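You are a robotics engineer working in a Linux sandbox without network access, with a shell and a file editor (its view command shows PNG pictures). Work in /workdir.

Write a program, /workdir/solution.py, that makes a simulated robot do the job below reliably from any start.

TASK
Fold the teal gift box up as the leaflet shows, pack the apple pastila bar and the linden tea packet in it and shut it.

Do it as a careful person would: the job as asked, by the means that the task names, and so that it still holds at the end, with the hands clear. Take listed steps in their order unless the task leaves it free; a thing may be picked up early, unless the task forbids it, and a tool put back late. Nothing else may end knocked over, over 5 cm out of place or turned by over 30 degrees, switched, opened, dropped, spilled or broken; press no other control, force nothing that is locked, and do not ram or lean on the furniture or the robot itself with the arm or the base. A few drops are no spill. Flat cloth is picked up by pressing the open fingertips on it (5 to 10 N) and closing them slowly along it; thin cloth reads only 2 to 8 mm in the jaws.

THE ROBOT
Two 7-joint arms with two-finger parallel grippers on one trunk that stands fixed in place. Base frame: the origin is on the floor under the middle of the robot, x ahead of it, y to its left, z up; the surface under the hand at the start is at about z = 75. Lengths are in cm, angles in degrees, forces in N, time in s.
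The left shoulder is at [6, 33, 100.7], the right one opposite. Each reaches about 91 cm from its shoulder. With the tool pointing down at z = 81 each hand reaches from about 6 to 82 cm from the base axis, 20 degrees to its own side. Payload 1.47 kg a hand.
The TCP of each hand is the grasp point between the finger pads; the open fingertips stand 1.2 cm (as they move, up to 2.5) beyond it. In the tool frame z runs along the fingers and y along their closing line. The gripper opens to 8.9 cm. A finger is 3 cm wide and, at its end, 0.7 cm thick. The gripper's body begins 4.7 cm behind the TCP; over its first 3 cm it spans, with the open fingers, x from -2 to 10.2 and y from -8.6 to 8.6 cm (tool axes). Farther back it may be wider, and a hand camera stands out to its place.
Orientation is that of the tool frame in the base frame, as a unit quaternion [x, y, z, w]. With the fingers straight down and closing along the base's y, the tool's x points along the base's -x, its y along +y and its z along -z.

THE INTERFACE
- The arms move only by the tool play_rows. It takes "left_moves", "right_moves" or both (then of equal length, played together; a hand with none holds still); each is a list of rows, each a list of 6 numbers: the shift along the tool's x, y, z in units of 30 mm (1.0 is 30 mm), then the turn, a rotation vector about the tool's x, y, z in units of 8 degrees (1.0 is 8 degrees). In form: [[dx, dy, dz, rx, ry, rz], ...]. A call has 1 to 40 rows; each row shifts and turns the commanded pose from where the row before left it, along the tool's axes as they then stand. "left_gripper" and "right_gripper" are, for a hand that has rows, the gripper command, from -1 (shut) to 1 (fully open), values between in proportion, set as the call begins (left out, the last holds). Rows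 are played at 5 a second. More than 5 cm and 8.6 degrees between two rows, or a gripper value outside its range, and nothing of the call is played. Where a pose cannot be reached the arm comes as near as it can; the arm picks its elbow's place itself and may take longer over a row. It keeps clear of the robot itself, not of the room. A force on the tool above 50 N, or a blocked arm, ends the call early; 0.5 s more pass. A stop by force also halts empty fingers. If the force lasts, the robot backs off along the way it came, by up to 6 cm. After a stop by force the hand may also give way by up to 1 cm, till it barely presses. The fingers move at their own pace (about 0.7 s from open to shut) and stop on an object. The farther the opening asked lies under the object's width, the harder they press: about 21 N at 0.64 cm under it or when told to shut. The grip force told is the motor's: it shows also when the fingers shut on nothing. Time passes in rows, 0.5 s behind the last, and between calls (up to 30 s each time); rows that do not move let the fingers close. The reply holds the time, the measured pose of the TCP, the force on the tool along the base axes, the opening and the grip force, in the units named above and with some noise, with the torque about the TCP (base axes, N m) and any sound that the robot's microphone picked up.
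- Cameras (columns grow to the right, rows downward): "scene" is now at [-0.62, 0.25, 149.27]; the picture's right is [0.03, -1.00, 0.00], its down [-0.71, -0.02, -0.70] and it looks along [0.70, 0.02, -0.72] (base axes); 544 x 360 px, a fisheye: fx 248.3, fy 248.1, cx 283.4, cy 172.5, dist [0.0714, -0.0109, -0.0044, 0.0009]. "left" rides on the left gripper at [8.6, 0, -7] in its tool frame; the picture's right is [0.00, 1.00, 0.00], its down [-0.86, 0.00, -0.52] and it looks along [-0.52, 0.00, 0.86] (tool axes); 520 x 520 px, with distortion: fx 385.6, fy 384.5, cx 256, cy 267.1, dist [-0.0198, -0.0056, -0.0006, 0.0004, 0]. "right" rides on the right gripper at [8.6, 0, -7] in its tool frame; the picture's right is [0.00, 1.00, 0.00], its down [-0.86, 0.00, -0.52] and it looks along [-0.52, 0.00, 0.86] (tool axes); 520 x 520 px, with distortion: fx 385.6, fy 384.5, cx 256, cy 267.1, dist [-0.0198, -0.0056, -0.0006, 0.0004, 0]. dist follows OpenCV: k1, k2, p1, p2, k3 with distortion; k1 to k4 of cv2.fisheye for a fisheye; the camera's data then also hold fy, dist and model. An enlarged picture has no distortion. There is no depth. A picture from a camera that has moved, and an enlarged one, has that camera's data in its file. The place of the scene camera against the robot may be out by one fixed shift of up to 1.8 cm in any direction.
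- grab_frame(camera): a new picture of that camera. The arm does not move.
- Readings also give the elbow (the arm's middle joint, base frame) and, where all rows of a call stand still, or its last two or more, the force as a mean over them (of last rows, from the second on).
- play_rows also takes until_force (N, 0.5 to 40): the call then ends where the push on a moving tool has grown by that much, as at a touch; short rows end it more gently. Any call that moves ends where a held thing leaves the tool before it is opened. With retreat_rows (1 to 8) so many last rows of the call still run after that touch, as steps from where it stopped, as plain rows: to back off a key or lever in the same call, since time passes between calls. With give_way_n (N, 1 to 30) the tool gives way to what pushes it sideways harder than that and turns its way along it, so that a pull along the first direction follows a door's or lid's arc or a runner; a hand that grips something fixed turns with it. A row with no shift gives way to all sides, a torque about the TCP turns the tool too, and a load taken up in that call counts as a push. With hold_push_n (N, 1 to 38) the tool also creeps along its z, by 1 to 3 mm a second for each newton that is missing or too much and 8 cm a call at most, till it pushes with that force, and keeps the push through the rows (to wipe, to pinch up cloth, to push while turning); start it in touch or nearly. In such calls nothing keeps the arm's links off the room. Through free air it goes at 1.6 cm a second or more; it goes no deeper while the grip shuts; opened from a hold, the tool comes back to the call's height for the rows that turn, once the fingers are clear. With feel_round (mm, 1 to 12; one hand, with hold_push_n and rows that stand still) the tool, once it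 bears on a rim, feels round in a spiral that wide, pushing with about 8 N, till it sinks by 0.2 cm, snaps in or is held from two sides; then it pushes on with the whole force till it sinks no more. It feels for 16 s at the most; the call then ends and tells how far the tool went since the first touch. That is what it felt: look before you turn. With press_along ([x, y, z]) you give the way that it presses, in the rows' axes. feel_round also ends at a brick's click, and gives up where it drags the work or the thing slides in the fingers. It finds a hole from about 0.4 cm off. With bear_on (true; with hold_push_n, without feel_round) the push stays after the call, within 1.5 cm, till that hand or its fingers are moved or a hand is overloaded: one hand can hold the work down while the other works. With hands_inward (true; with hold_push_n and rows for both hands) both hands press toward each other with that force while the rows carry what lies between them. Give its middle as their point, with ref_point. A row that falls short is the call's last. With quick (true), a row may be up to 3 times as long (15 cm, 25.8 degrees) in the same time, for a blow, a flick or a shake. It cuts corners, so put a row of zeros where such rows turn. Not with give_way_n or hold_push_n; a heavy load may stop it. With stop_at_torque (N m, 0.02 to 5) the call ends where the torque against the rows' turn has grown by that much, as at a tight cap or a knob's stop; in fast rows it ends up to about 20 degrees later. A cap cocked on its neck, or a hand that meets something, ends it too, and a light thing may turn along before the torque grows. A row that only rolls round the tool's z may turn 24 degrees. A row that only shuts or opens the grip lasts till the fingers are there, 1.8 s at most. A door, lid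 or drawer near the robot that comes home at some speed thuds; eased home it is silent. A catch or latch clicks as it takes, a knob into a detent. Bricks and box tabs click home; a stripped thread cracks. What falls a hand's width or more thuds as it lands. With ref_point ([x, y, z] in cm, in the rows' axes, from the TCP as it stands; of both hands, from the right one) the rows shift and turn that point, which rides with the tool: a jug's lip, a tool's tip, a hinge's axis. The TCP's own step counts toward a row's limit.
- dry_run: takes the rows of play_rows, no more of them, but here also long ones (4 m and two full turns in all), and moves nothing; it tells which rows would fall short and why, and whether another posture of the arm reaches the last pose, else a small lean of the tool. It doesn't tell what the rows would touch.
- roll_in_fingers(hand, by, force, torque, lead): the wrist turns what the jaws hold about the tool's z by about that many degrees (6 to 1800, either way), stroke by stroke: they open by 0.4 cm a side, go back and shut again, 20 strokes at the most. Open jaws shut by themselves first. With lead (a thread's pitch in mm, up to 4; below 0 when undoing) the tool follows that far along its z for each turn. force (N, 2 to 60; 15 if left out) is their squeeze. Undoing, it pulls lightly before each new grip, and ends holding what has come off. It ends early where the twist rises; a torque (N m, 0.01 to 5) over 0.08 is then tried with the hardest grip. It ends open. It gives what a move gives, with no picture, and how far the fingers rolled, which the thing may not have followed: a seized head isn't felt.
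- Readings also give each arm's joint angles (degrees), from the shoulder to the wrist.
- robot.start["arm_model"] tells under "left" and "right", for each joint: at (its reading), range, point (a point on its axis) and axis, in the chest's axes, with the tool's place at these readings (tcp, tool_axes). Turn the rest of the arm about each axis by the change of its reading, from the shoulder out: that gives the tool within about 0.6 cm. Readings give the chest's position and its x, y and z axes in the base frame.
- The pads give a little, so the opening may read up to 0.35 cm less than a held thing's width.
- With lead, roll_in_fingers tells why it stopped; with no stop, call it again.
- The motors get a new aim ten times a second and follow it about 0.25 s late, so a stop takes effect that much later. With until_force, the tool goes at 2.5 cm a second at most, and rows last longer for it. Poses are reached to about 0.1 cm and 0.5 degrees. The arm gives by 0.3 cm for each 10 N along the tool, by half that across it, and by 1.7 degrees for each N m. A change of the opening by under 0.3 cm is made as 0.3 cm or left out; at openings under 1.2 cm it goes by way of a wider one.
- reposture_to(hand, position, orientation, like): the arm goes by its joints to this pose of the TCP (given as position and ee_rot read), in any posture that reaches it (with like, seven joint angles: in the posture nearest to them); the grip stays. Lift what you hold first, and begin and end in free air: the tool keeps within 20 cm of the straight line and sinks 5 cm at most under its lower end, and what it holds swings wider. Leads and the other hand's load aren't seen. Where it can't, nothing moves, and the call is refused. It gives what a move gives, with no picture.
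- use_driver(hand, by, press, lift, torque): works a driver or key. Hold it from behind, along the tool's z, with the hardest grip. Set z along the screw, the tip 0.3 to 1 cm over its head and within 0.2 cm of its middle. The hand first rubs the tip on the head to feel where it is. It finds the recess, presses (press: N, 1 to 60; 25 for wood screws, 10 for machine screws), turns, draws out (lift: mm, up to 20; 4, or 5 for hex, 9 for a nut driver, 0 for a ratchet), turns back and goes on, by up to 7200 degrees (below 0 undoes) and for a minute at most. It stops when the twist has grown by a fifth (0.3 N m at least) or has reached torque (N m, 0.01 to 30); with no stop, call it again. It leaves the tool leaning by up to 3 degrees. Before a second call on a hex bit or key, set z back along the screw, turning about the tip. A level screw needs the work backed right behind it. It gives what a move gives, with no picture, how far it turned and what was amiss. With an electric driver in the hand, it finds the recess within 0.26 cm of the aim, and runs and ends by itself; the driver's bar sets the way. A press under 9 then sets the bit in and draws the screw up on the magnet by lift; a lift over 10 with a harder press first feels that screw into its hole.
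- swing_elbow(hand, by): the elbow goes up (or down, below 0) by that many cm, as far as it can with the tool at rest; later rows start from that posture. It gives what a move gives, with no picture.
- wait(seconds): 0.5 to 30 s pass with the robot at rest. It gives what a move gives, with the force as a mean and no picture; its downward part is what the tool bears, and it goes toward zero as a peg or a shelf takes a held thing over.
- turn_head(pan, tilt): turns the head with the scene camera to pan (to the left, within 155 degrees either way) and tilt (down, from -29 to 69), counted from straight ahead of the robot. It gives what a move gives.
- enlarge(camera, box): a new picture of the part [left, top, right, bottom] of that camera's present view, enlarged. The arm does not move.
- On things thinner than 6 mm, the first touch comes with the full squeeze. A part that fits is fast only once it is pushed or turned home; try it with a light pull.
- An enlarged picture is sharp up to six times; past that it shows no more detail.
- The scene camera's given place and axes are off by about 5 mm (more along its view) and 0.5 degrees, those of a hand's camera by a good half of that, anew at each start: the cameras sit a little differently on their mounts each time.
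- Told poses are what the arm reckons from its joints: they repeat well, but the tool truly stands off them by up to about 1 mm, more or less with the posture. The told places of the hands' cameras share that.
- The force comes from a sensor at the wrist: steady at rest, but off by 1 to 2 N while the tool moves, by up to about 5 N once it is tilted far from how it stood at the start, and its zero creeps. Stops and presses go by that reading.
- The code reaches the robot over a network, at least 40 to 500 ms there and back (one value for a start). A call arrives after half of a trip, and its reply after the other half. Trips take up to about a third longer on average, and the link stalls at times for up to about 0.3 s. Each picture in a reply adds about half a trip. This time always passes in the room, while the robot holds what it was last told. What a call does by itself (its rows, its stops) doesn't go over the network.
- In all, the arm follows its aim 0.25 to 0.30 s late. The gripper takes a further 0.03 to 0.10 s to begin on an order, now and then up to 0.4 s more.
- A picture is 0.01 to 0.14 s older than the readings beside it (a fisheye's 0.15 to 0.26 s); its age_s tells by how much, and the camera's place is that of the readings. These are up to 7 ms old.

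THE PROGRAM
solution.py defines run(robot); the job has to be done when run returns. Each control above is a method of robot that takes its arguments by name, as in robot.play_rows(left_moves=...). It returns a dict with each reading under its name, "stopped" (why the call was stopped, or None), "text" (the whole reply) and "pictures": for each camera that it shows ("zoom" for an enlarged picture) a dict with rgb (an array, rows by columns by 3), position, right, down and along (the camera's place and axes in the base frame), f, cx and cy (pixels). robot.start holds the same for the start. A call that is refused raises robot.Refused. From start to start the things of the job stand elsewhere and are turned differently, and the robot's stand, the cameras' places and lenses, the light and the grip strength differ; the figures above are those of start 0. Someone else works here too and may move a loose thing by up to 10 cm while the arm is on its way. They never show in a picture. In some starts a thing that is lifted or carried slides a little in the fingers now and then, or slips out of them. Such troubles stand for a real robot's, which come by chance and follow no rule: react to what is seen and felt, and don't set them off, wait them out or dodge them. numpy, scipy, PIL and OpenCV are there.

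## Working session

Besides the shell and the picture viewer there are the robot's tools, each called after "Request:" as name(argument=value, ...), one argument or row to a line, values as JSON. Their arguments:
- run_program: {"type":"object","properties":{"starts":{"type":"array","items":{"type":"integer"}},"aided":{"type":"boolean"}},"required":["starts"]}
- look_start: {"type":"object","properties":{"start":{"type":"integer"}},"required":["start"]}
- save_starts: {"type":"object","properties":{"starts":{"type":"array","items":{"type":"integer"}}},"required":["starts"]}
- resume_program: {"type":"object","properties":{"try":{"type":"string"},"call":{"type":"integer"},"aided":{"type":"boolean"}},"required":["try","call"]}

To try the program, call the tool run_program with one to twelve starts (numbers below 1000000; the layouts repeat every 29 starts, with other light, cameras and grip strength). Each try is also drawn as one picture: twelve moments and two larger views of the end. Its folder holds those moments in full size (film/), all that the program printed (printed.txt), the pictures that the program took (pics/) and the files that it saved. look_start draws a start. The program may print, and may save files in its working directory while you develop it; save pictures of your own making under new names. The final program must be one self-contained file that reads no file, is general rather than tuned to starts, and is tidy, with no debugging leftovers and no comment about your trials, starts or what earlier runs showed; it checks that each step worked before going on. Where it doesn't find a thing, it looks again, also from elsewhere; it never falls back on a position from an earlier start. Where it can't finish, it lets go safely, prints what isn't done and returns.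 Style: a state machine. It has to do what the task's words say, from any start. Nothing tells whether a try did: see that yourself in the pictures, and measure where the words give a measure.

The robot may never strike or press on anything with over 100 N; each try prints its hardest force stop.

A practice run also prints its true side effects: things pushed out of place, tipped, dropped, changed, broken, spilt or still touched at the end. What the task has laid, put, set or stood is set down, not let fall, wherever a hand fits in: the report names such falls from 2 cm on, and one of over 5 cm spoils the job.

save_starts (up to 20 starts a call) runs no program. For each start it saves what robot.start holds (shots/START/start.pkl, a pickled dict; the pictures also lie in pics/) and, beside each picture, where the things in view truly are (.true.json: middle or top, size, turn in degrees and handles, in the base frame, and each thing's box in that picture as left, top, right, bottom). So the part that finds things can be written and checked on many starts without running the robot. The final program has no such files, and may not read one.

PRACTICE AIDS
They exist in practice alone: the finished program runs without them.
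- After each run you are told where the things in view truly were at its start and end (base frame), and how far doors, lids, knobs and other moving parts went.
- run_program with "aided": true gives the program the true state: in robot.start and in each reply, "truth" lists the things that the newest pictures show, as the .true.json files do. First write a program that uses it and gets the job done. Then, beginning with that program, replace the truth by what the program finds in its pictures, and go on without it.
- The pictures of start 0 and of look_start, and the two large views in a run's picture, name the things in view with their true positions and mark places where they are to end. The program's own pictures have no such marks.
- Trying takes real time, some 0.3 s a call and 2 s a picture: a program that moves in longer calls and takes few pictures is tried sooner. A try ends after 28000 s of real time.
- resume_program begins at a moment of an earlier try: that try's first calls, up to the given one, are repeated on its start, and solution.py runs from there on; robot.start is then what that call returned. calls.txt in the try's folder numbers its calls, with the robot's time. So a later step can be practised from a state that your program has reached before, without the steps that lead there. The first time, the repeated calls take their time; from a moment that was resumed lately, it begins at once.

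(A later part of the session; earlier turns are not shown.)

```bash
cd /workdir && cat src/a_base.py src/b_model.py
```

```text
"""Folds the teal gift box, packs the pastila bar and the tea packet, and shuts the lid.

Lengths are in cm, angles in degrees and forces in N. The box frame has its origin under
the middle of the box's floor, x along the box, y toward the lid and z up.
"""
import re
from collections import Counter
from functools import partial

import cv2
import numpy as np
from scipy.optimize import least_squares
from scipy.spatial.transform import Rotation

LEFT, RIGHT = "left", "right"
SIDE = {LEFT: 1, RIGHT: -1}
HAND = {1: LEFT, -1: RIGHT}
EX, EY, UP = np.eye(3)


class Failed(Exception):
    """A step did not have the effect that it should."""


# ---------------------------------------------------------------- geometry

def vec(v):
    return np.array([*v, 0.0][:3], float)


def unit(v):
    return np.asarray(v, float) / np.linalg.norm(v)


def cos_sin(angle):
    return np.cos(np.radians(angle)), np.sin(np.radians(angle))


def wrap(angle, period=360):
    return (angle + period / 2) % period - period / 2


def spin(axis, angle):
    """The rotation matrix for a turn about a unit axis."""
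    x, y, z = axis
    k = np.array([[0, -z, y], [z, 0, -x], [-y, x, 0]])
    c, s = cos_sin(angle)
    return np.eye(3) + s * k + (1 - c) * k @ k


def rotvec(matrix):
    return Rotation.from_matrix(matrix).as_rotvec(degrees=True)


def from_rotvec(v):
    angle = np.linalg.norm(v)
    return spin(v / angle, angle) if angle > 1e-9 else np.eye(3)


def ray(toward, angle):
    """The direction that rises by an angle from a level one."""
    c, s = cos_sin(angle)
    return c * toward + s * UP


def turned(pose, point, axis, angle):
    """A pose (position, axes) after a turn about an axis through a point."""
    q = spin(axis, angle)
    return point + q @ (pose[0] - point), q @ pose[1]


def shifted(pose, by):
    return pose[0] + by, pose[1]


def backed(pose, by):
    """A hand's pose, drawn back along its fingers."""
    return shifted(pose, -by * pose[1][:, 2])


def compose(frame, pose):
    return frame[0] + frame[1] @ pose[0], frame[1] @ pose[1]


def relative(frame, pose):
    return (pose[0] - frame[0]) @ frame[1], frame[1].T @ pose[1]


# ---------------------------------------------------------------- the box

HALF_CARD = 0.15
WALL_Y, SIDE_X, LID_X, LID_LENGTH = 5.4, 8.83, 7.7, 10.44
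FRONT_HEIGHT = 6.25


class Panel:
    """A convex piece of the flat blank, hinged to its parent along its first edge."""

    def __init__(self, parent, outline, creases=()):
        self.parent = parent
        self.corners = corners = np.array([(x, y, HALF_CARD) for x, y in outline])
        edges = np.roll(corners, -1, 0) - corners
        lengths = np.linalg.norm(edges, axis=1)
        normals = np.cross(edges, UP) / lengths[:, None]
        self.normals = normals * np.sign(normals[0] @ (corners[0] - corners.mean(0)))
        self.offsets = (self.normals * corners).sum(1)
        self.axis = np.cross(UP, self.normals[0])
        marks = [(i, t) for i, length in enumerate(lengths)
                 for n in [max(1, round(length / 0.6))] for t in (np.arange(n) + 0.5) / n]
        self.rim = np.array([corners[i] + t * edges[i] for i, t in marks])
        self.rim_normals = np.array([self.normals[i] for i, _ in marks])
        self.rim_is_cut = np.array([i not in (0, *creases) for i, _ in marks])


def make_panels():
    def across(points):
        return [(-points[0][0], points[0][1]), *points, *[(-x, y) for x, y in points[:0:-1]]]

    panels = {
        "floor": Panel(None, across([(SIDE_X, -WALL_Y), (SIDE_X, WALL_Y)]), (1, 2, 3)),
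        "front": Panel("floor", across([(8.5, -WALL_Y), (8.5, -WALL_Y - FRONT_HEIGHT)]), (1, 3)),
        "back": Panel("floor", across([(8.5, WALL_Y), (8.5, 11.71)]), (1, 2, 3)),
        "lid": Panel("back", across([(LID_X, 11.71), (LID_X, 22.15)]), (1, 2, 3)),
        "tuck": Panel("lid", across([(7.25, 22.15), (7.25, 25.9), (6.7, 27.05), (5.3, 27.8)])),
    }
    for s in (1, -1):
        def strip(x0, y0, x1, y1):
            return [(s * x0, -y0), (s * x0, y0), (s * x1, y1), (s * x1, -y1)]

        for wall, t in (("front", -1), ("back", 1)):
            ear = [(8.5, 11.45), (8.5, 5.7), (13.45, 5.7), (13.45, 9.9), (11.0, 11.32)]
            panels[wall + " ear", s] = Panel(wall, [(s * x, t * y) for x, y in ear])
        panels["outer", s] = Panel("floor", strip(SIDE_X, 5.55, 15.13, 5.55), (2,))
        panels["top", s] = Panel(("outer", s), strip(15.13, 5.1, 15.81, 5.1), (2,))
        panels["inner", s] = Panel(("top", s), strip(15.81, 5.1, 21.85, 4.87))
        wing = [(LID_X, 21.5), (LID_X, 11.85), (9.6, 12.45), (11.5, 14.1), (13.1, 16.45), (13.1, 19.6)]
        panels["wing", s] = Panel("lid", [(s * x, y) for x, y in wing])
    return panels


PANELS = make_panels()


def box_frame(state):
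    return np.array([state["x"], state["y"], state["z"]]), spin(UP, state["yaw"])


def placements(state):
    """Where each panel lies in the base frame: a rotation and a shift from the flat blank.

    A state holds the box's x, y, z and yaw, and under each panel's name the angle of its fold.
    """
    placed = {"floor": box_frame(state)[::-1]}
    for name, panel in PANELS.items():
        if panel.parent is not None:
            axes, shift = placed[panel.parent]
            fold, hinge = spin(panel.axis, state[name]), panel.corners[0]
            placed[name] = axes @ fold, shift + axes @ (hinge - fold @ hinge)
    return placed



def outlines(state):
    return [PANELS[name].corners @ axes.T + shift for name, (axes, shift) in placements(state).items()]


class Packet:
    """One of the things to pack, and where it was last seen."""

    def __init__(self, name, colour, size):
        self.name, self.colour, self.size = name, colour, np.array(size)
        self.place, self.yaw = None, 0.0

    def corners(self, x, y, z, yaw):
        cube = np.array([(i, j, k) for i in (-0.5, 0.5) for j in (-0.5, 0.5) for k in (0, 1)])
        return (cube * self.size) @ spin(UP, yaw).T + [x, y, z]
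```

```bash
cd /workdir && cat src/c_vision.py
```

```text
# ---------------------------------------------------------------- vision

TEAL_LEVEL = 0.42
LENS_ERRORS = {camera: [(camera, i) for i in range(6)] for camera in ("scene", LEFT, RIGHT)}


class View:
    """A picture, its camera and its colour classes.

    The state holds six corrections for each camera, along and about the axes of its mount.
    """

    def __init__(self, picture, camera="scene", mount=np.eye(3)):
        self.camera, self.mount = camera, mount
        self.position = np.array(picture["position"], float)
        self.axes = np.array([picture[k] for k in ("right", "down", "along")], float).T
        self.focal = np.array([picture["f"], picture.get("fy", picture["f"])])
        self.centre = np.array([picture["cx"], picture["cy"]])
        self.dist, self.fisheye = picture.get("dist"), picture.get("model") == "fisheye"
        self.rgb = cv2.GaussianBlur(np.asarray(picture["rgb"], np.float32), (0, 0), 0.7)
        r, g, b = cv2.split(self.rgb)
        cool, blue = np.log((g + 8) / (r + 8)), np.log((b + 8) / (g + 8))
        self.teal = cool - np.abs(blue)
        self.sharp_teal = g - r - np.abs(b - g)
        table = (cool > 0.12) & (blue > 0.02) & (self.teal < TEAL_LEVEL) & (g > 40)
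        table_cool, table_blue = (np.median(c[table]) if table.any() else 0.3 for c in (cool, blue))
        near = (np.abs(cool - table_cool - 0.05) < 0.2) & (np.abs(blue - table_blue) < 0.13)
        self.table = np.float32(near & (self.teal < TEAL_LEVEL))
        self.colours = {"red": np.float32((cool < -0.4) & (cool < blue)),
                        "yellow": np.float32((blue < -0.4) & (cool > -0.4))}

    def eye(self, state):
        fix = np.array([state[k] for k in LENS_ERRORS[self.camera]])
        return self.position + self.mount @ fix[:3], from_rotvec(self.mount @ fix[3:]) @ self.axes

    def project(self, points, state):
        position, axes = self.eye(state)
        local = (points - position) @ axes
        xy, z, k = local[..., :2], local[..., 2:], self.dist
        if self.fisheye:
            r = np.linalg.norm(xy, axis=-1, keepdims=True) + 1e-9
            t = np.arctan2(r, z)
            xy = xy / r * t * np.polyval([*k[3::-1], 1], t * t)
        else:
            xy = xy / np.maximum(z, 1e-3)
            if k is not None:
                r2 = np.minimum((xy * xy).sum(-1, keepdims=True), 2)
                p = np.array([k[3], k[2]])
                xy = xy * (np.polyval([k[4], k[1], k[0], 1], r2) + 2 * (xy @ p)[..., None]) + r2 * p
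        return self.centre + self.focal * xy

    def scale(self, point, state):
        """Pixels to the cm near a point."""
        return self.focal[0] / np.linalg.norm(point - self.eye(state)[0])


def sample(image, pixels):
    pixels = np.float32(pixels)
    return cv2.remap(image, pixels[..., 0], pixels[..., 1], cv2.INTER_LINEAR)


class Edges:
    """The points of the model's rim at which a view should show teal ending."""

    def __init__(self, view, state):
        self.view = view
        placed, eye = placements(state), view.eye(state)[0]
        faces, parts = [], []
        for index, (name, panel) in enumerate(PANELS.items()):
            axes, shift = placed[name]
            local_eye = (eye - shift) @ axes
            face = np.sign(local_eye[2]) * HALF_CARD * UP
            faces.append((axes, shift, local_eye, HALF_CARD + face[2]))
            sight = local_eye - panel.rim
            sight /= np.linalg.norm(sight, axis=1)[:, None]
            striped = panel.rim_is_cut & ((sight * panel.rim_normals).sum(1) > 0.4)
            rim = panel.rim + face
            parts.append((np.full(len(rim), index), rim, rim @ axes.T + shift,
                          panel.rim_normals @ axes.T, striped, np.abs(sight[:, 2]) > 0.15))
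        owner, local, points, normals, striped, usable = map(np.concatenate, zip(*parts))
        for index, (panel, (axes, shift, local_eye, level)) in enumerate(zip(PANELS.values(), faces)):
            for offset in (-0.25, 0.3):
                rays = (points + offset * normals - shift) @ axes - local_eye
                depth = (level - local_eye[2]) / (rays[:, 2] + 1e-12)
                hits = (local_eye + rays * depth[:, None]) @ panel.normals.T - panel.offsets
                met = (hits.max(1) < 0.1) & (depth > 0) & (owner != index)
                usable &= ~(met & ((depth < 1.002) | ((offset > 0) & ~striped)))
        self.owner, self.local = owner[usable], local[usable]
        points, normals = points[usable], normals[usable]
        self.pixels = view.project(points, state)
        outward = view.project(points + 0.1 * normals, state) - self.pixels
        turns = np.array([axes[:, 2] for axes, *_ in faces])[self.owner]
        along = view.project(points + 0.1 * np.cross(normals, turns), state) - self.pixels
        across = along[:, ::-1] * [1, -1] / (np.linalg.norm(along, axis=1)[:, None] + 1e-9)
        self.across = across * np.sign((across * outward).sum(1))[:, None]
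        self.scale = view.scale(placed["floor"][1], state)

    def search(self, reach):
        """Finds where the teal ends, within reach cm of each point."""
        margin = int(0.7 * self.scale) + 2
        half = int(reach * self.scale) + 2
        steps = np.arange(-half - 4, half + margin + 1)
        line = self.pixels[:, None] + steps[None, :, None] * self.across[:, None]
        sharp, teal, table = (sample(i, line) for i in (self.view.sharp_teal, self.view.teal, self.view.table))
        teal = teal > TEAL_LEVEL

        def part(values, by):
            return values[:, 4 + by:2 * half + 5 + by]

        before, drop, after = (part(sharp, k - 1) - part(sharp, k + 1) for k in (-1, 0, 1))
        ends = part(teal, -2) & part(teal, -4) & ~(part(teal, 1) & part(teal, 2))
        open_beyond = (part(table, margin) > 0.5) | part(teal, margin)
        good = ends & open_beyond & (drop >= before) & (drop > after) & (drop > 10)
        offsets = np.arange(-half, half + 1)
        rows, best = np.arange(len(line)), np.where(good, np.abs(offsets), 1e9).argmin(1)
        a, b, c = before[rows, best], drop[rows, best], after[rows, best]
        self.found = good[rows, best]
        self.gap = offsets[best] + np.clip(0.5 * (a - c) / np.minimum(a - 2 * b + c, -1e-6), -0.5, 0.5)
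        clear = (part(table, 0) > 0.5) | part(teal, 0)
        self.unhidden = self.found | (clear.mean(1) > 0.6)
        return self

    def misfit(self, state, placed):
        """How many cm each found edge lies from the model's."""
        axes, shifts = (np.array(v)[self.owner] for v in zip(*placed.values()))
        pixels = self.view.project(np.einsum("nij,nj->ni", axes, self.local) + shifts, state)
        return ((((pixels - self.pixels) * self.across).sum(1) - self.gap) / self.scale)[self.found]

    def score(self):
        """Grows with each point that lies on an edge of the picture, and falls with each that plainly does not."""
        nearness = self.found * np.exp(-(self.gap / self.scale / 0.3) ** 2)
        return (nearness - 0.5 * (1 - nearness) * self.unhidden).sum()

    def support(self, names=None):
        """How many points of the panels lie on an edge of the picture, and how many are in plain sight."""
        mine = np.isin(self.owner, [i for i, name in enumerate(PANELS) if names is None or name in names])
        return (mine & self.found & (np.abs(self.gap) < 0.2 * self.scale)).sum(), (mine & self.unhidden).sum()


def fit(views, state, spread, reaches=(1.5, 1.0, 0.6, 0.4, 0.3, 0.3)):
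    """Moves the entries of the state that spread names till the model's edges meet the views'."""
    keys, prior = list(spread), state
    sigma = np.array([spread[k] for k in keys])
    for reach in reaches:
        edges = [Edges(view, state).search(reach) for view in views]

        def misfits(trial):
            placed = placements(trial)
            return np.concatenate([e.misfit(trial, placed) for e in edges])

        errors = misfits(state)
        slopes = np.array([misfits({**state, k: state[k] + 0.01}) - errors for k in keys]).T / 0.01
        drift = np.array([state[k] - prior[k] for k in keys])
        step = np.zeros(len(keys))
        for _ in range(6):
            weights = 1 / (1 + ((errors + slopes @ step) / (0.25 * reach)) ** 2) ** 2 / 0.12 ** 2
            normal = slopes.T @ (slopes * weights[:, None]) + np.diag(sigma ** -2.0)
            step = -np.linalg.solve(normal, slopes.T @ (weights * errors) + drift / sigma ** 2)
        state = {**state, **{k: state[k] + d for k, d in zip(keys, step)}}
    return state



class Plan:
    """A square of a level plane as a view shows it, rectified: columns along x, rows along y."""

    def __init__(self, view, state, centre, half, pitch):
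        self.eye, self.level, self.pitch = view.eye(state)[0], centre[2], pitch
        steps = pitch * np.arange(-round(half / pitch), round(half / pitch) + 1)
        self.points = centre + np.dstack([*np.meshgrid(steps, steps), np.zeros((len(steps),) * 2)])
        self.origin = self.points[0, 0, :2]
        self.pixels = view.project(self.points, state)

    def image(self, layer):
        return sample(layer, self.pixels)

    def cast(self, points):
        """Where on the plane the points appear."""
        rays = points - self.eye
        return (self.eye + rays * (self.level - self.eye[2]) / rays[:, 2:])[:, :2]

    def cells(self, points):
        return np.int32(np.round((points[..., :2] - self.origin) / self.pitch))


def match_box(view, state, turns, reach):
    """Slides and turns the model's silhouette to where it best covers the teal."""
    centre = box_frame(state)[0]
    plan, window = Plan(view, state, centre, 32 + reach, 0.5), Plan(view, state, centre, 32, 0.5)
    image = plan.image(np.float32(view.teal > TEAL_LEVEL) - view.table)
    matches = []
    for turn in turns:
        trial = {**state, "yaw": state["yaw"] + turn}
        stencil = np.zeros(window.points.shape[:2], np.float32)
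        for outline in outlines(trial):
            cv2.fillConvexPoly(stencil, window.cells(window.cast(outline)), 1)
        scores = cv2.matchTemplate(image, 2 * stencil - cv2.dilate(stencil, np.ones((9, 9))), cv2.TM_CCORR)
        _, score, _, cell = cv2.minMaxLoc(scores)
        x, y = centre[:2] + 0.5 * np.array(cell) - reach
        matches.append((score, {**trial, "x": x, "y": y}))
    return max(matches, key=lambda match: match[0])[1]


def match_packet(view, state, packet, centre, half):
    """The x, y and yaw of the patch whose outline is most like the packet's, or None."""
    plan = Plan(view, state, centre + UP * packet.size[2] / 2, half, 0.15)
    mask = np.uint8(plan.image(view.colours[packet.colour]) > 0.5)
    mask = cv2.morphologyEx(mask, cv2.MORPH_CLOSE, np.ones((7, 7)))
    bearings = np.array(cos_sin(np.arange(0, 360, 7.5)))
    matches = []
    for contour in cv2.findContours(mask, cv2.RETR_EXTERNAL, cv2.CHAIN_APPROX_SIMPLE)[0]:
        hull = plan.origin + plan.pitch * cv2.convexHull(contour)[:, 0]
        if 0.7 < cv2.contourArea(np.float32(hull)) / packet.size[:2].prod() < 2.2:
            def misfit(p):
                outline = plan.cast(packet.corners(p[0], p[1], centre[2], p[2]))
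                return (outline @ bearings).max(0) - (hull @ bearings).max(0)

            matches += [least_squares(misfit, [*hull.mean(0), yaw]) for yaw in (10, 70, 130)]
    best = min(matches, key=lambda match: match.cost, default=None)
    return best.x if best is not None and np.sqrt(np.mean(best.fun ** 2)) < 0.4 else None
```

```bash
cd /workdir && cat src/d_arms.py src/e_eyes.py
```

```text
# ---------------------------------------------------------------- the arms

FULL_WIDTH = 8.9
HAND_CAMERA, HAND_SIGHT = np.array([8.6, 0, -7]), unit([-0.52, 0, 0.86])
BALL = 1.42 * UP  # the middle of the rounded end that the shut fingers make, in the tool frame


def fingertip(width=0.0):
    """The point between the fingertips, in the tool frame."""
    return (np.sqrt(5.5 ** 2 - (width / 2 - 0.9) ** 2) - 3.0) * UP


def pad_tip(axes, toward, width):
    """The end of the pad of the finger that lies toward a direction, in the tool frame."""
    return fingertip(width) + np.sign(axes[:, 1] @ toward) * width / 2 * EY


def pointing(along, camera):
    """Tool axes with the fingers along a direction and the camera on a given side."""
    z = unit(along)
    x = unit(camera - z * (camera @ z))
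    return np.column_stack([x, np.cross(z, x), z])


def leaning(lean, camera):
    """Tool axes with the fingers down and the hand leaning toward x and y by a pair of angles."""
    return pointing(-np.tan(np.radians(vec(lean))) - UP, camera)


def posed(point, axes, local=fingertip()):
    """The pose that puts a point of the tool frame at a place."""
    return vec(point) - axes @ local, axes


class Chain:
    """The kinematics of one arm."""

    def __init__(self, start, hand):
        model = start["arm_model"][hand]
        chest, origin = np.array(start["chest axes"]).T, np.array(start["chest position"])
        self.at, self.range = np.array(model["at"]), np.array(model["range"])
        self.points = np.array(model["point"]) @ chest.T + origin
        self.axes = [unit(chest @ axis) for axis in model["axis"]]
        self.tool = chest @ model["tcp"] + origin, chest @ np.array(model["tool_axes"]).T

    def solve(self, pose, joints):
        """Joint angles near the given ones for a pose, and how far they miss it."""
        for _ in range(60):
            link, pivots, axes = (np.zeros(3), np.eye(3)), [], []
            for point, axis, change in zip(self.points, self.axes, joints - self.at):
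                pivots.append(link[0] + link[1] @ point)
                axes.append(link[1] @ axis)
                link = turned(link, pivots[-1], axes[-1], change)
            tool = compose(link, self.tool)
            error = np.r_[pose[0] - tool[0], 20 * np.radians(rotvec(pose[1] @ tool[1].T))]
            if np.abs(error).max() < 0.02:
                break
            slopes = np.r_[np.cross(axes, tool[0] - pivots).T, 20 * np.array(axes).T]
            step = np.degrees(slopes.T @ np.linalg.solve(slopes @ slopes.T + 2 * np.eye(6), error))
            joints = joints + step * min(1, 15 / np.abs(step).max())
            joints[:6] = np.clip(joints[:6], self.range[:6, 0] + 3, self.range[:6, 1] - 3)
        return joints, np.abs(error).max()


class Arms:
    """Moves the hands through poses of the base frame and keeps the latest readings."""

    def __init__(self, robot):
        self.robot, self.reading, self.clicks = robot, robot.start, 0
        self.chains = {hand: Chain(robot.start, hand) for hand in SIDE}
        self.aim = {hand: self.pose(hand) for hand in SIDE}

    def call(self, control, **arguments):
        reply = getattr(self.robot, control)(**arguments)
        if "left_position" in reply:
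            self.reading = reply
        self.clicks += str(reply.get("heard")).count("click")
        return reply

    def pose(self, hand):
        axes = Rotation.from_quat(self.reading[hand + "_ee_rot"]).as_matrix()
        return np.array(self.reading[hand + "_position"], float), axes

    def force(self, hand):
        return np.array(self.reading.get(hand + "_mean force", self.reading[hand + "_ft_force"]))

    def width(self, hand):
        return self.reading[hand + "_gripper_width"]

    def joints(self, hand):
        return np.array(self.reading[hand + "_joint angles"], float)

    def reaches(self, hand, pose):
        """Whether the arm gets to a pose with a little to spare."""
        outward = unit(pose[0] - self.chains[hand].points[0])
        return self.chains[hand].solve(shifted(pose, 1.5 * outward), self.joints(hand))[1] < 0.05

    def subdivide(self, ways, step, turn):
        """Cuts the hands' ways into equally many poses that lie at most a row apart."""
        last, poses = {hand: self.aim[hand] for hand in ways}, {hand: [] for hand in ways}
        for i in range(max(map(len, ways.values()))):
            goals = {hand: way[min(i, len(way) - 1)] for hand, way in ways.items()}
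            legs = {hand: (goal[0] - last[hand][0], rotvec(last[hand][1].T @ goal[1]))
                    for hand, goal in goals.items()}
            count = int(max(max(np.linalg.norm(shift) / step, np.linalg.norm(twist) / turn)
                            for shift, twist in legs.values()) - 1e-6) + 1
            for hand, (shift, twist) in legs.items():
                poses[hand] += [(last[hand][0] + t * shift, last[hand][1] @ from_rotvec(t * twist))
                                for t in np.arange(1, count + 1) / count]
            last = goals
        return poses

    def play(self, ways, width=None, step=3.0, turn=7.0, still=0, **options):
        """Takes each hand through its poses. Tells whether an expected touch ended the move."""
        poses = self.subdivide(ways, step, turn)
        poses = {hand: way + way[-1:] * still for hand, way in poses.items()}
        while any(poses.values()):
            for hand, way in poses.items():
                steps = map(relative, [self.aim[hand], *way], way[:40])
                options[hand + "_moves"] = [[*map(float, np.r_[p / 3, rotvec(r) / 8])] for p, r in steps]
                if width is not None:
                    options[hand + "_gripper"] = min(1.0, 2 * width / FULL_WIDTH - 1)
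            reply = self.call("play_rows", **options)
            short = "out of reach" in reply["text"]
            for hand, way in poses.items():
                goal = way[:40][-1]
                lost = reply["stopped"] or short or "hold_push_n" in options
                self.aim[hand] = self.pose(hand) if lost else goal
                if short and np.linalg.norm(self.pose(hand)[0] - goal[0]) > 2:
                    raise Failed(f"the {hand} hand fell short of its aim")
            if not reply["stopped"]:
                poses = {hand: way[40:] for hand, way in poses.items()}
            elif "until_force" in options and "as was asked" in reply["text"]:
                return True
            elif "left the tool" not in reply["text"]:
                raise Failed(f"the move was stopped: {reply['stopped']}")
            elif "hold_push_n" in options:
                break
            else:
                row = int(re.search(r"stopped in row (\d+)", reply["text"]).group(1))
                rest = {hand: way[min(row, len(way) - 1):] for hand, way in poses.items()}
                poses = self.subdivide(rest, step, turn)
        return False

    def route(self, hand, goal):
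        """A straight way to a pose, rolling the way round that the wrist's last joint allows."""
        start = self.aim[hand]
        bend = np.cross(start[1][:, 2], goal[1][:, 2])
        angle = np.degrees(np.arctan2(np.linalg.norm(bend), start[1][:, 2] @ goal[1][:, 2]))
        swing = bend / (np.linalg.norm(bend) + 1e-12) * angle
        short = rotvec((from_rotvec(swing) @ start[1]).T @ goal[1])[2]
        ways = []
        for roll in (short, short - np.copysign(360, short)):
            count = int(max(np.hypot(roll, angle) / 7.5, np.linalg.norm(goal[0] - start[0]) / 4)) + 1
            way = [(start[0] + t * (goal[0] - start[0]), from_rotvec(t * swing) @ start[1] @ spin(UP, t * roll))
                   for t in np.arange(1, count + 1) / count]
            joints, excess = self.joints(hand), 0
            for pose in way[2::3] + way[-1:]:
                joints = self.chains[hand].solve(pose, joints)[0]
                excess = max(excess, abs(joints[6]) - 168)
            if excess <= 0:
                return way
            ways.append((excess, way))
        return min(ways, key=lambda way: way[0])[1]

    def travel(self, goals, width=None, still=0):
        self.play({hand: self.route(hand, goal) for hand, goal in goals.items()}, width, 4.5, 8.2, still)

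    def shift(self, hand, by):
        """Shifts a hand, whatever it was aimed at, and takes where it ends as its aim."""
        self.play({hand: [shifted(self.aim[hand], by)]}, step=2.5, still=1)
        self.aim[hand] = self.pose(hand)

    def grip(self, hands, width):
        self.play({hand: [self.aim[hand]] for hand in hands}, width, still=3)

    def press(self, hand, force, rows=6, **options):
        """Pushes straight down on what lies just under the fingers."""
        down = [*map(float, -self.aim[hand][1][2])]
        self.play({hand: [self.aim[hand]]}, still=rows, hold_push_n=force, press_along=down, **options)

    def wait(self, seconds):
        self.call("wait", seconds=seconds)


# ---------------------------------------------------------------- looking

TABLE_HEIGHT = 75.0
WORK_AREA = np.array([58.0, 0.0, TABLE_HEIGHT])
HEAD_TILT = 52
FRONT_FACE = 1.9  # by so much the table's blue front seems to lengthen its top


class Eyes:
    """Takes pictures and keeps the model of the box in step with them."""

    def __init__(self, arms):
        self.arms, self.scene = arms, None
        self.box = dict.fromkeys([*PANELS, *sum(LENS_ERRORS.values(), []), "yaw"], 0.0)
        self.box.update(zip("xyz", WORK_AREA))

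    def face(self, pan=0):
        self.arms.call("turn_head", pan=pan, tilt=HEAD_TILT)
        self.arms.wait(0.5)
        picture = self.arms.call("grab_frame", camera="scene")["pictures"]["scene"]
        self.scene = View(picture)

    def zoom(self, point, half):
        """A close view from the head of what lies within half cm of a point."""
        rows, columns = self.scene.rgb.shape[:2]
        radius = min(half * self.scene.scale(point, self.box), rows / 2 - 1)
        centre = np.clip(self.scene.project(point, self.box), radius, [columns - radius, rows - radius])
        box = [int(v) for v in np.r_[centre - radius, centre + radius]]
        return View(self.arms.call("enlarge", camera="scene", box=box)["pictures"]["zoom"])

    def from_hand(self, hand):
        picture = self.arms.call("grab_frame", camera=hand)["pictures"][hand]
        return View(picture, hand, self.arms.pose(hand)[1])

    def view_from_above(self, hand, target, camera=EX, lean=25, distance=46):
        """Takes a hand to where its camera looks at a point, and takes a picture."""
        axes = leaning(-lean * camera, camera)
        self.arms.travel({hand: posed(target - distance * axes @ HAND_SIGHT, axes, HAND_CAMERA)}, FULL_WIDTH, 3)
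        return self.from_hand(hand)

    @staticmethod
    def agreement(view, state, names=None):
        on_edge, in_sight = Edges(view, state).search(0.4).support(names)
        return on_edge / max(in_sight, 40 if names is None else 6)

    def find_blank(self):
        for pan in (0, 25, -25):
            self.face(pan)
            self.box = match_box(self.scene, self.box, range(0, 360, 4), 40)
            view = self.zoom(compose(box_frame(self.box), (7 * EY, np.eye(3)))[0], 30)
            self.box = fit([view], self.box, {"x": 3, "y": 3, "yaw": 5}, (2.5, 1.5, 1.0, 0.6, 0.4))
            if self.agreement(view, self.box) > 0.6:
                if pan:
                    self.face()
                return
        raise Failed("the flat box is not to be seen")

    def calibrate(self, hand):
        """Sets the head's camera right by the flat blank, seen from three sides by a hand's."""
        target = compose(box_frame(self.box), (4 * EY, np.eye(3)))[0]
        side = SIDE[hand] * EY
        views = [self.view_from_above(hand, target, camera, lean)
                 for camera, lean in ((side, 5), (EX, 25), (-side, 35))]
        self.arms.travel({hand: parked(hand, self.box)})
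        head_view = self.zoom(target, 30)
        loose, reaches = {"x": 3, "y": 3, "yaw": 3}, (3, 2, 1, 0.5)
        by_head, state = fit([head_view], self.box, loose, reaches), fit(views, self.box, loose, reaches)
        if np.linalg.norm(box_frame(by_head)[0] - box_frame(self.box)[0]) > 0.6:
            raise Failed("the flat box moved while it was looked at")
        for key, error in zip("xy", LENS_ERRORS["scene"]):
            state[error] += state[key] - by_head[key]
        spread = {**loose, "z": 0.5, **dict(zip(LENS_ERRORS["scene"], [1.5] * 3 + [0.5] * 3)),
                  **dict.fromkeys(LENS_ERRORS[hand], 0.3)}
        state = fit([*views, head_view], state, spread, (1, 0.6, 0.4, 0.3, 0.3, 0.3))
        if min(self.agreement(view, state) for view in (*views, head_view)) < 0.6:
            raise Failed("the views of the flat box do not agree")
        self.box = state

    def map_table(self):
        """A plan of the table, where on it nothing else stands, and the x of its near edge."""
        plan = Plan(self.scene, self.box, vec([*WORK_AREA[:2], self.box["z"]]), 70, 1.0)
        top = np.uint8(plan.image(np.maximum(self.scene.table, self.scene.teal > TEAL_LEVEL)) > 0.5)
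        top = cv2.morphologyEx(top, cv2.MORPH_CLOSE, np.ones((3, 3)))
        column, row = plan.cells(box_frame(self.box)[0])
        depths = top[row - 20:row + 21, column::-1].argmin(1)
        return plan, top, self.box["x"] - np.median(depths) + FRONT_FACE

    def track(self, folds, slack):
        """Looks at the box and updates the model's place and the named folds.

        Each fold comes with the angle that it should have, or with a range of those that it may have.
        """
        ranges = {name: angles for name, angles in folds.items() if isinstance(angles, range)}
        self.box.update({name: np.median(angles) for name, angles in folds.items()})
        rims = np.concatenate(outlines(self.box))
        view = self.zoom((rims.min(0) + rims.max(0)) / 2, 25)
        place = {"x": 0.7, "y": 0.7, "yaw": 2}

        def settle(state):
            if ranges:
                state = fit([view], state, place)
            for name, angles in ranges.items():
                state = max(({**state, name: a} for a in angles), key=lambda s: Edges(view, s).search(0.6).score())
            return fit([view], state, {**place, **dict.fromkeys(folds, slack)})

        state = settle(self.box)
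        if self.agreement(view, state) < 0.7:
            other = settle(match_box(view, self.box, range(-40, 41, 4), 12))
            state = max(state, other, key=lambda s: self.agreement(view, s))
        if self.agreement(view, state) < 0.4:
            raise Failed("the box does not look as it should")
        self.box = state
        return view

    def find_packet(self, packet, view, centre, half):
        level = vec([*centre[:2], self.box["z"]])
        found = match_packet(view, self.box, packet, level, half)
        if found is not None:
            packet.place, packet.yaw = vec([*found[:2], level[2]]), found[2]
        return found is not None

    def seek_packet(self, packet):
        """Looks for a packet where it last was, then all over the table, then through the hands' cameras."""
        spots = [WORK_AREA + y * EY for y in (35, -35, 0, 60, -60)]
        for spot in spots if packet.place is None else [packet.place, *spots]:
            if self.find_packet(packet, self.zoom(spot, 25), spot, 35):
                return
        for spot in spots[:3]:
            hand = LEFT if spot[1] > 0 else RIGHT
            found = self.find_packet(packet, self.view_from_above(hand, spot), spot, 35)
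            self.arms.travel({hand: parked(hand, self.box)})
            if found:
                return
        raise Failed(f"the {packet.name} is not to be seen")


def parked(hand, state):
    """Where a hand waits, out of the way and out of the head's view of the work."""
    return np.array([34, 48 * SIDE[hand], state["z"] + 27]), leaning((0, 0), EX)
```

```bash
cd /workdir && cat src/f_poses.py
```

```text
# ---------------------------------------------------------------- hand poses in the box frame

FRONT_HINGE = np.array([0, -WALL_Y, HALF_CARD])
BACK_HINGE = np.array([0, WALL_Y, HALF_CARD])
LID_HINGE = np.array([0, WALL_Y, 6.46])
SCOOP_WIDTH, PINCH_WIDTH, SADDLE_WIDTH = 6.2, 5.2, 4.3


def by_pad(point, toward, lean, camera, width):
    """Open jaws that lean toward a direction, with the tip of the finger on that side at a point."""
    axes = leaning(lean * toward, camera)
    return posed(point, axes, pad_tip(axes, toward, width))


def by_front_edge(x, lean, camera, angle=0, drop=0.0, gap=0.0, width=3.5):
    """The outer pad at a gap from the front wall's edge, its lowest point by drop under that edge.

    The hand leans along the wall, away from its camera.
    """
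    axes = spin(np.cross(camera, UP), lean) @ leaning((0, -5), camera)
    point = FRONT_HINGE + x * EX + FRONT_HEIGHT * ray(-EY, angle) - gap * EY
    return posed(point + (1.5 * cos_sin(lean)[1] - drop) * UP, axes, pad_tip(axes, -EY, width))


def on_front_wall(x, angle, lean, camera):
    """Jaws over the front wall as it stands at an angle, the hand leaning along the wall."""
    axes = spin(EX, 90 - angle) @ leaning((lean, 0), camera)
    return posed(FRONT_HINGE + x * EX + 3.9 * ray(-EY, angle), axes)


def behind_back_wall(radius, angle, lean, camera):
    """Shut fingers against the outside of the back wall as it stands at an angle."""
    point = BACK_HINGE + radius * ray(EY, angle) + 1.3 * ray(EY, angle - 90)
    return posed(point, leaning((0, lean), camera), BALL)


def by_ear(side, end, outward, inward, lean, height=1.4):
    """Shut fingers near an ear, counted from its hinge: along the wall, and into the box."""
    return posed((side * (8.5 + outward), end * (5.5 - inward), height), leaning((side * lean, 0), -EY))


def wing_grip(side, lid, fold):
    """Jaws on a wing of the lid. The lid's angle counts from level and wide open."""
    along, inward = ray(EY, lid), ray(EY, lid + 90)
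    across = np.array(cos_sin(fold)) @ [side * EX, inward]
    c, s = cos_sin(55)
    point = LID_HINGE + side * LID_X * EX + 6 * along + 2.3 * across
    return posed(point, pointing(-c * across - s * along, s * across - c * along))


def wing_pinch(side, lid, x, gap, width):
    """Jaws round the lid's side, the inner pad at a gap from the lid."""
    along, inward = ray(EY, lid), ray(EY, lid + 90)
    c, s = cos_sin(28)
    axes = pointing(-c * side * EX - s * along, s * side * EX - c * along)
    return posed(LID_HINGE + side * x * EX + 5.2 * along + gap * inward, axes, pad_tip(axes, inward, width))


def behind_tuck(lid, fold, radius):
    """The right hand's shut fingers against the outside of the tuck flap."""
    point = LID_HINGE + LID_LENGTH * ray(EY, lid) + radius * ray(EY, lid + fold) + 1.3 * ray(EY, lid + fold - 90)
    return posed(point + EX, leaning((0, 10), -EX), BALL)


def astride_tuck(lid, fold, tilt=0):
    """The right hand's open jaws astride the tuck flap's crease, which keeps the flap folded."""
    skew = 15
    radius = (SADDLE_WIDTH - 0.36) * cos_sin(fold / 2 + skew)[1] / cos_sin(fold)[1]
    axes = spin(EX, -skew - tilt) @ pointing(ray(EY, lid + fold) - ray(EY, lid), -EX)
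    point = LID_HINGE + (LID_LENGTH - radius) * ray(EY, lid) - HALF_CARD * ray(EY, lid + 90)
    return posed(point, axes, pad_tip(axes, EY, SADDLE_WIDTH))


def backstop(gap):
    """The left hand's shut fingers behind the back wall, so that the box cannot slide."""
    return posed((0, WALL_Y + 1.15 + gap, 3), pointing((-0.5, -0.55, -0.72), EX), BALL)


def glide(state, *stops):
    """The states that the box passes on its way through stops of x, y and yaw."""
    states = [state]
    for x, y, yaw in stops:
        start = states[-1]
        change = np.array([x - start["x"], y - start["y"], wrap(yaw - start["yaw"])])
        count = int(np.abs(change / [2, 2, 5]).max()) + 1
        states += [{**start, **{k: start[k] + d * i / count for k, d in zip(("x", "y", "yaw"), change)}}
                   for i in range(1, count + 1)]
    return states[1:]
```

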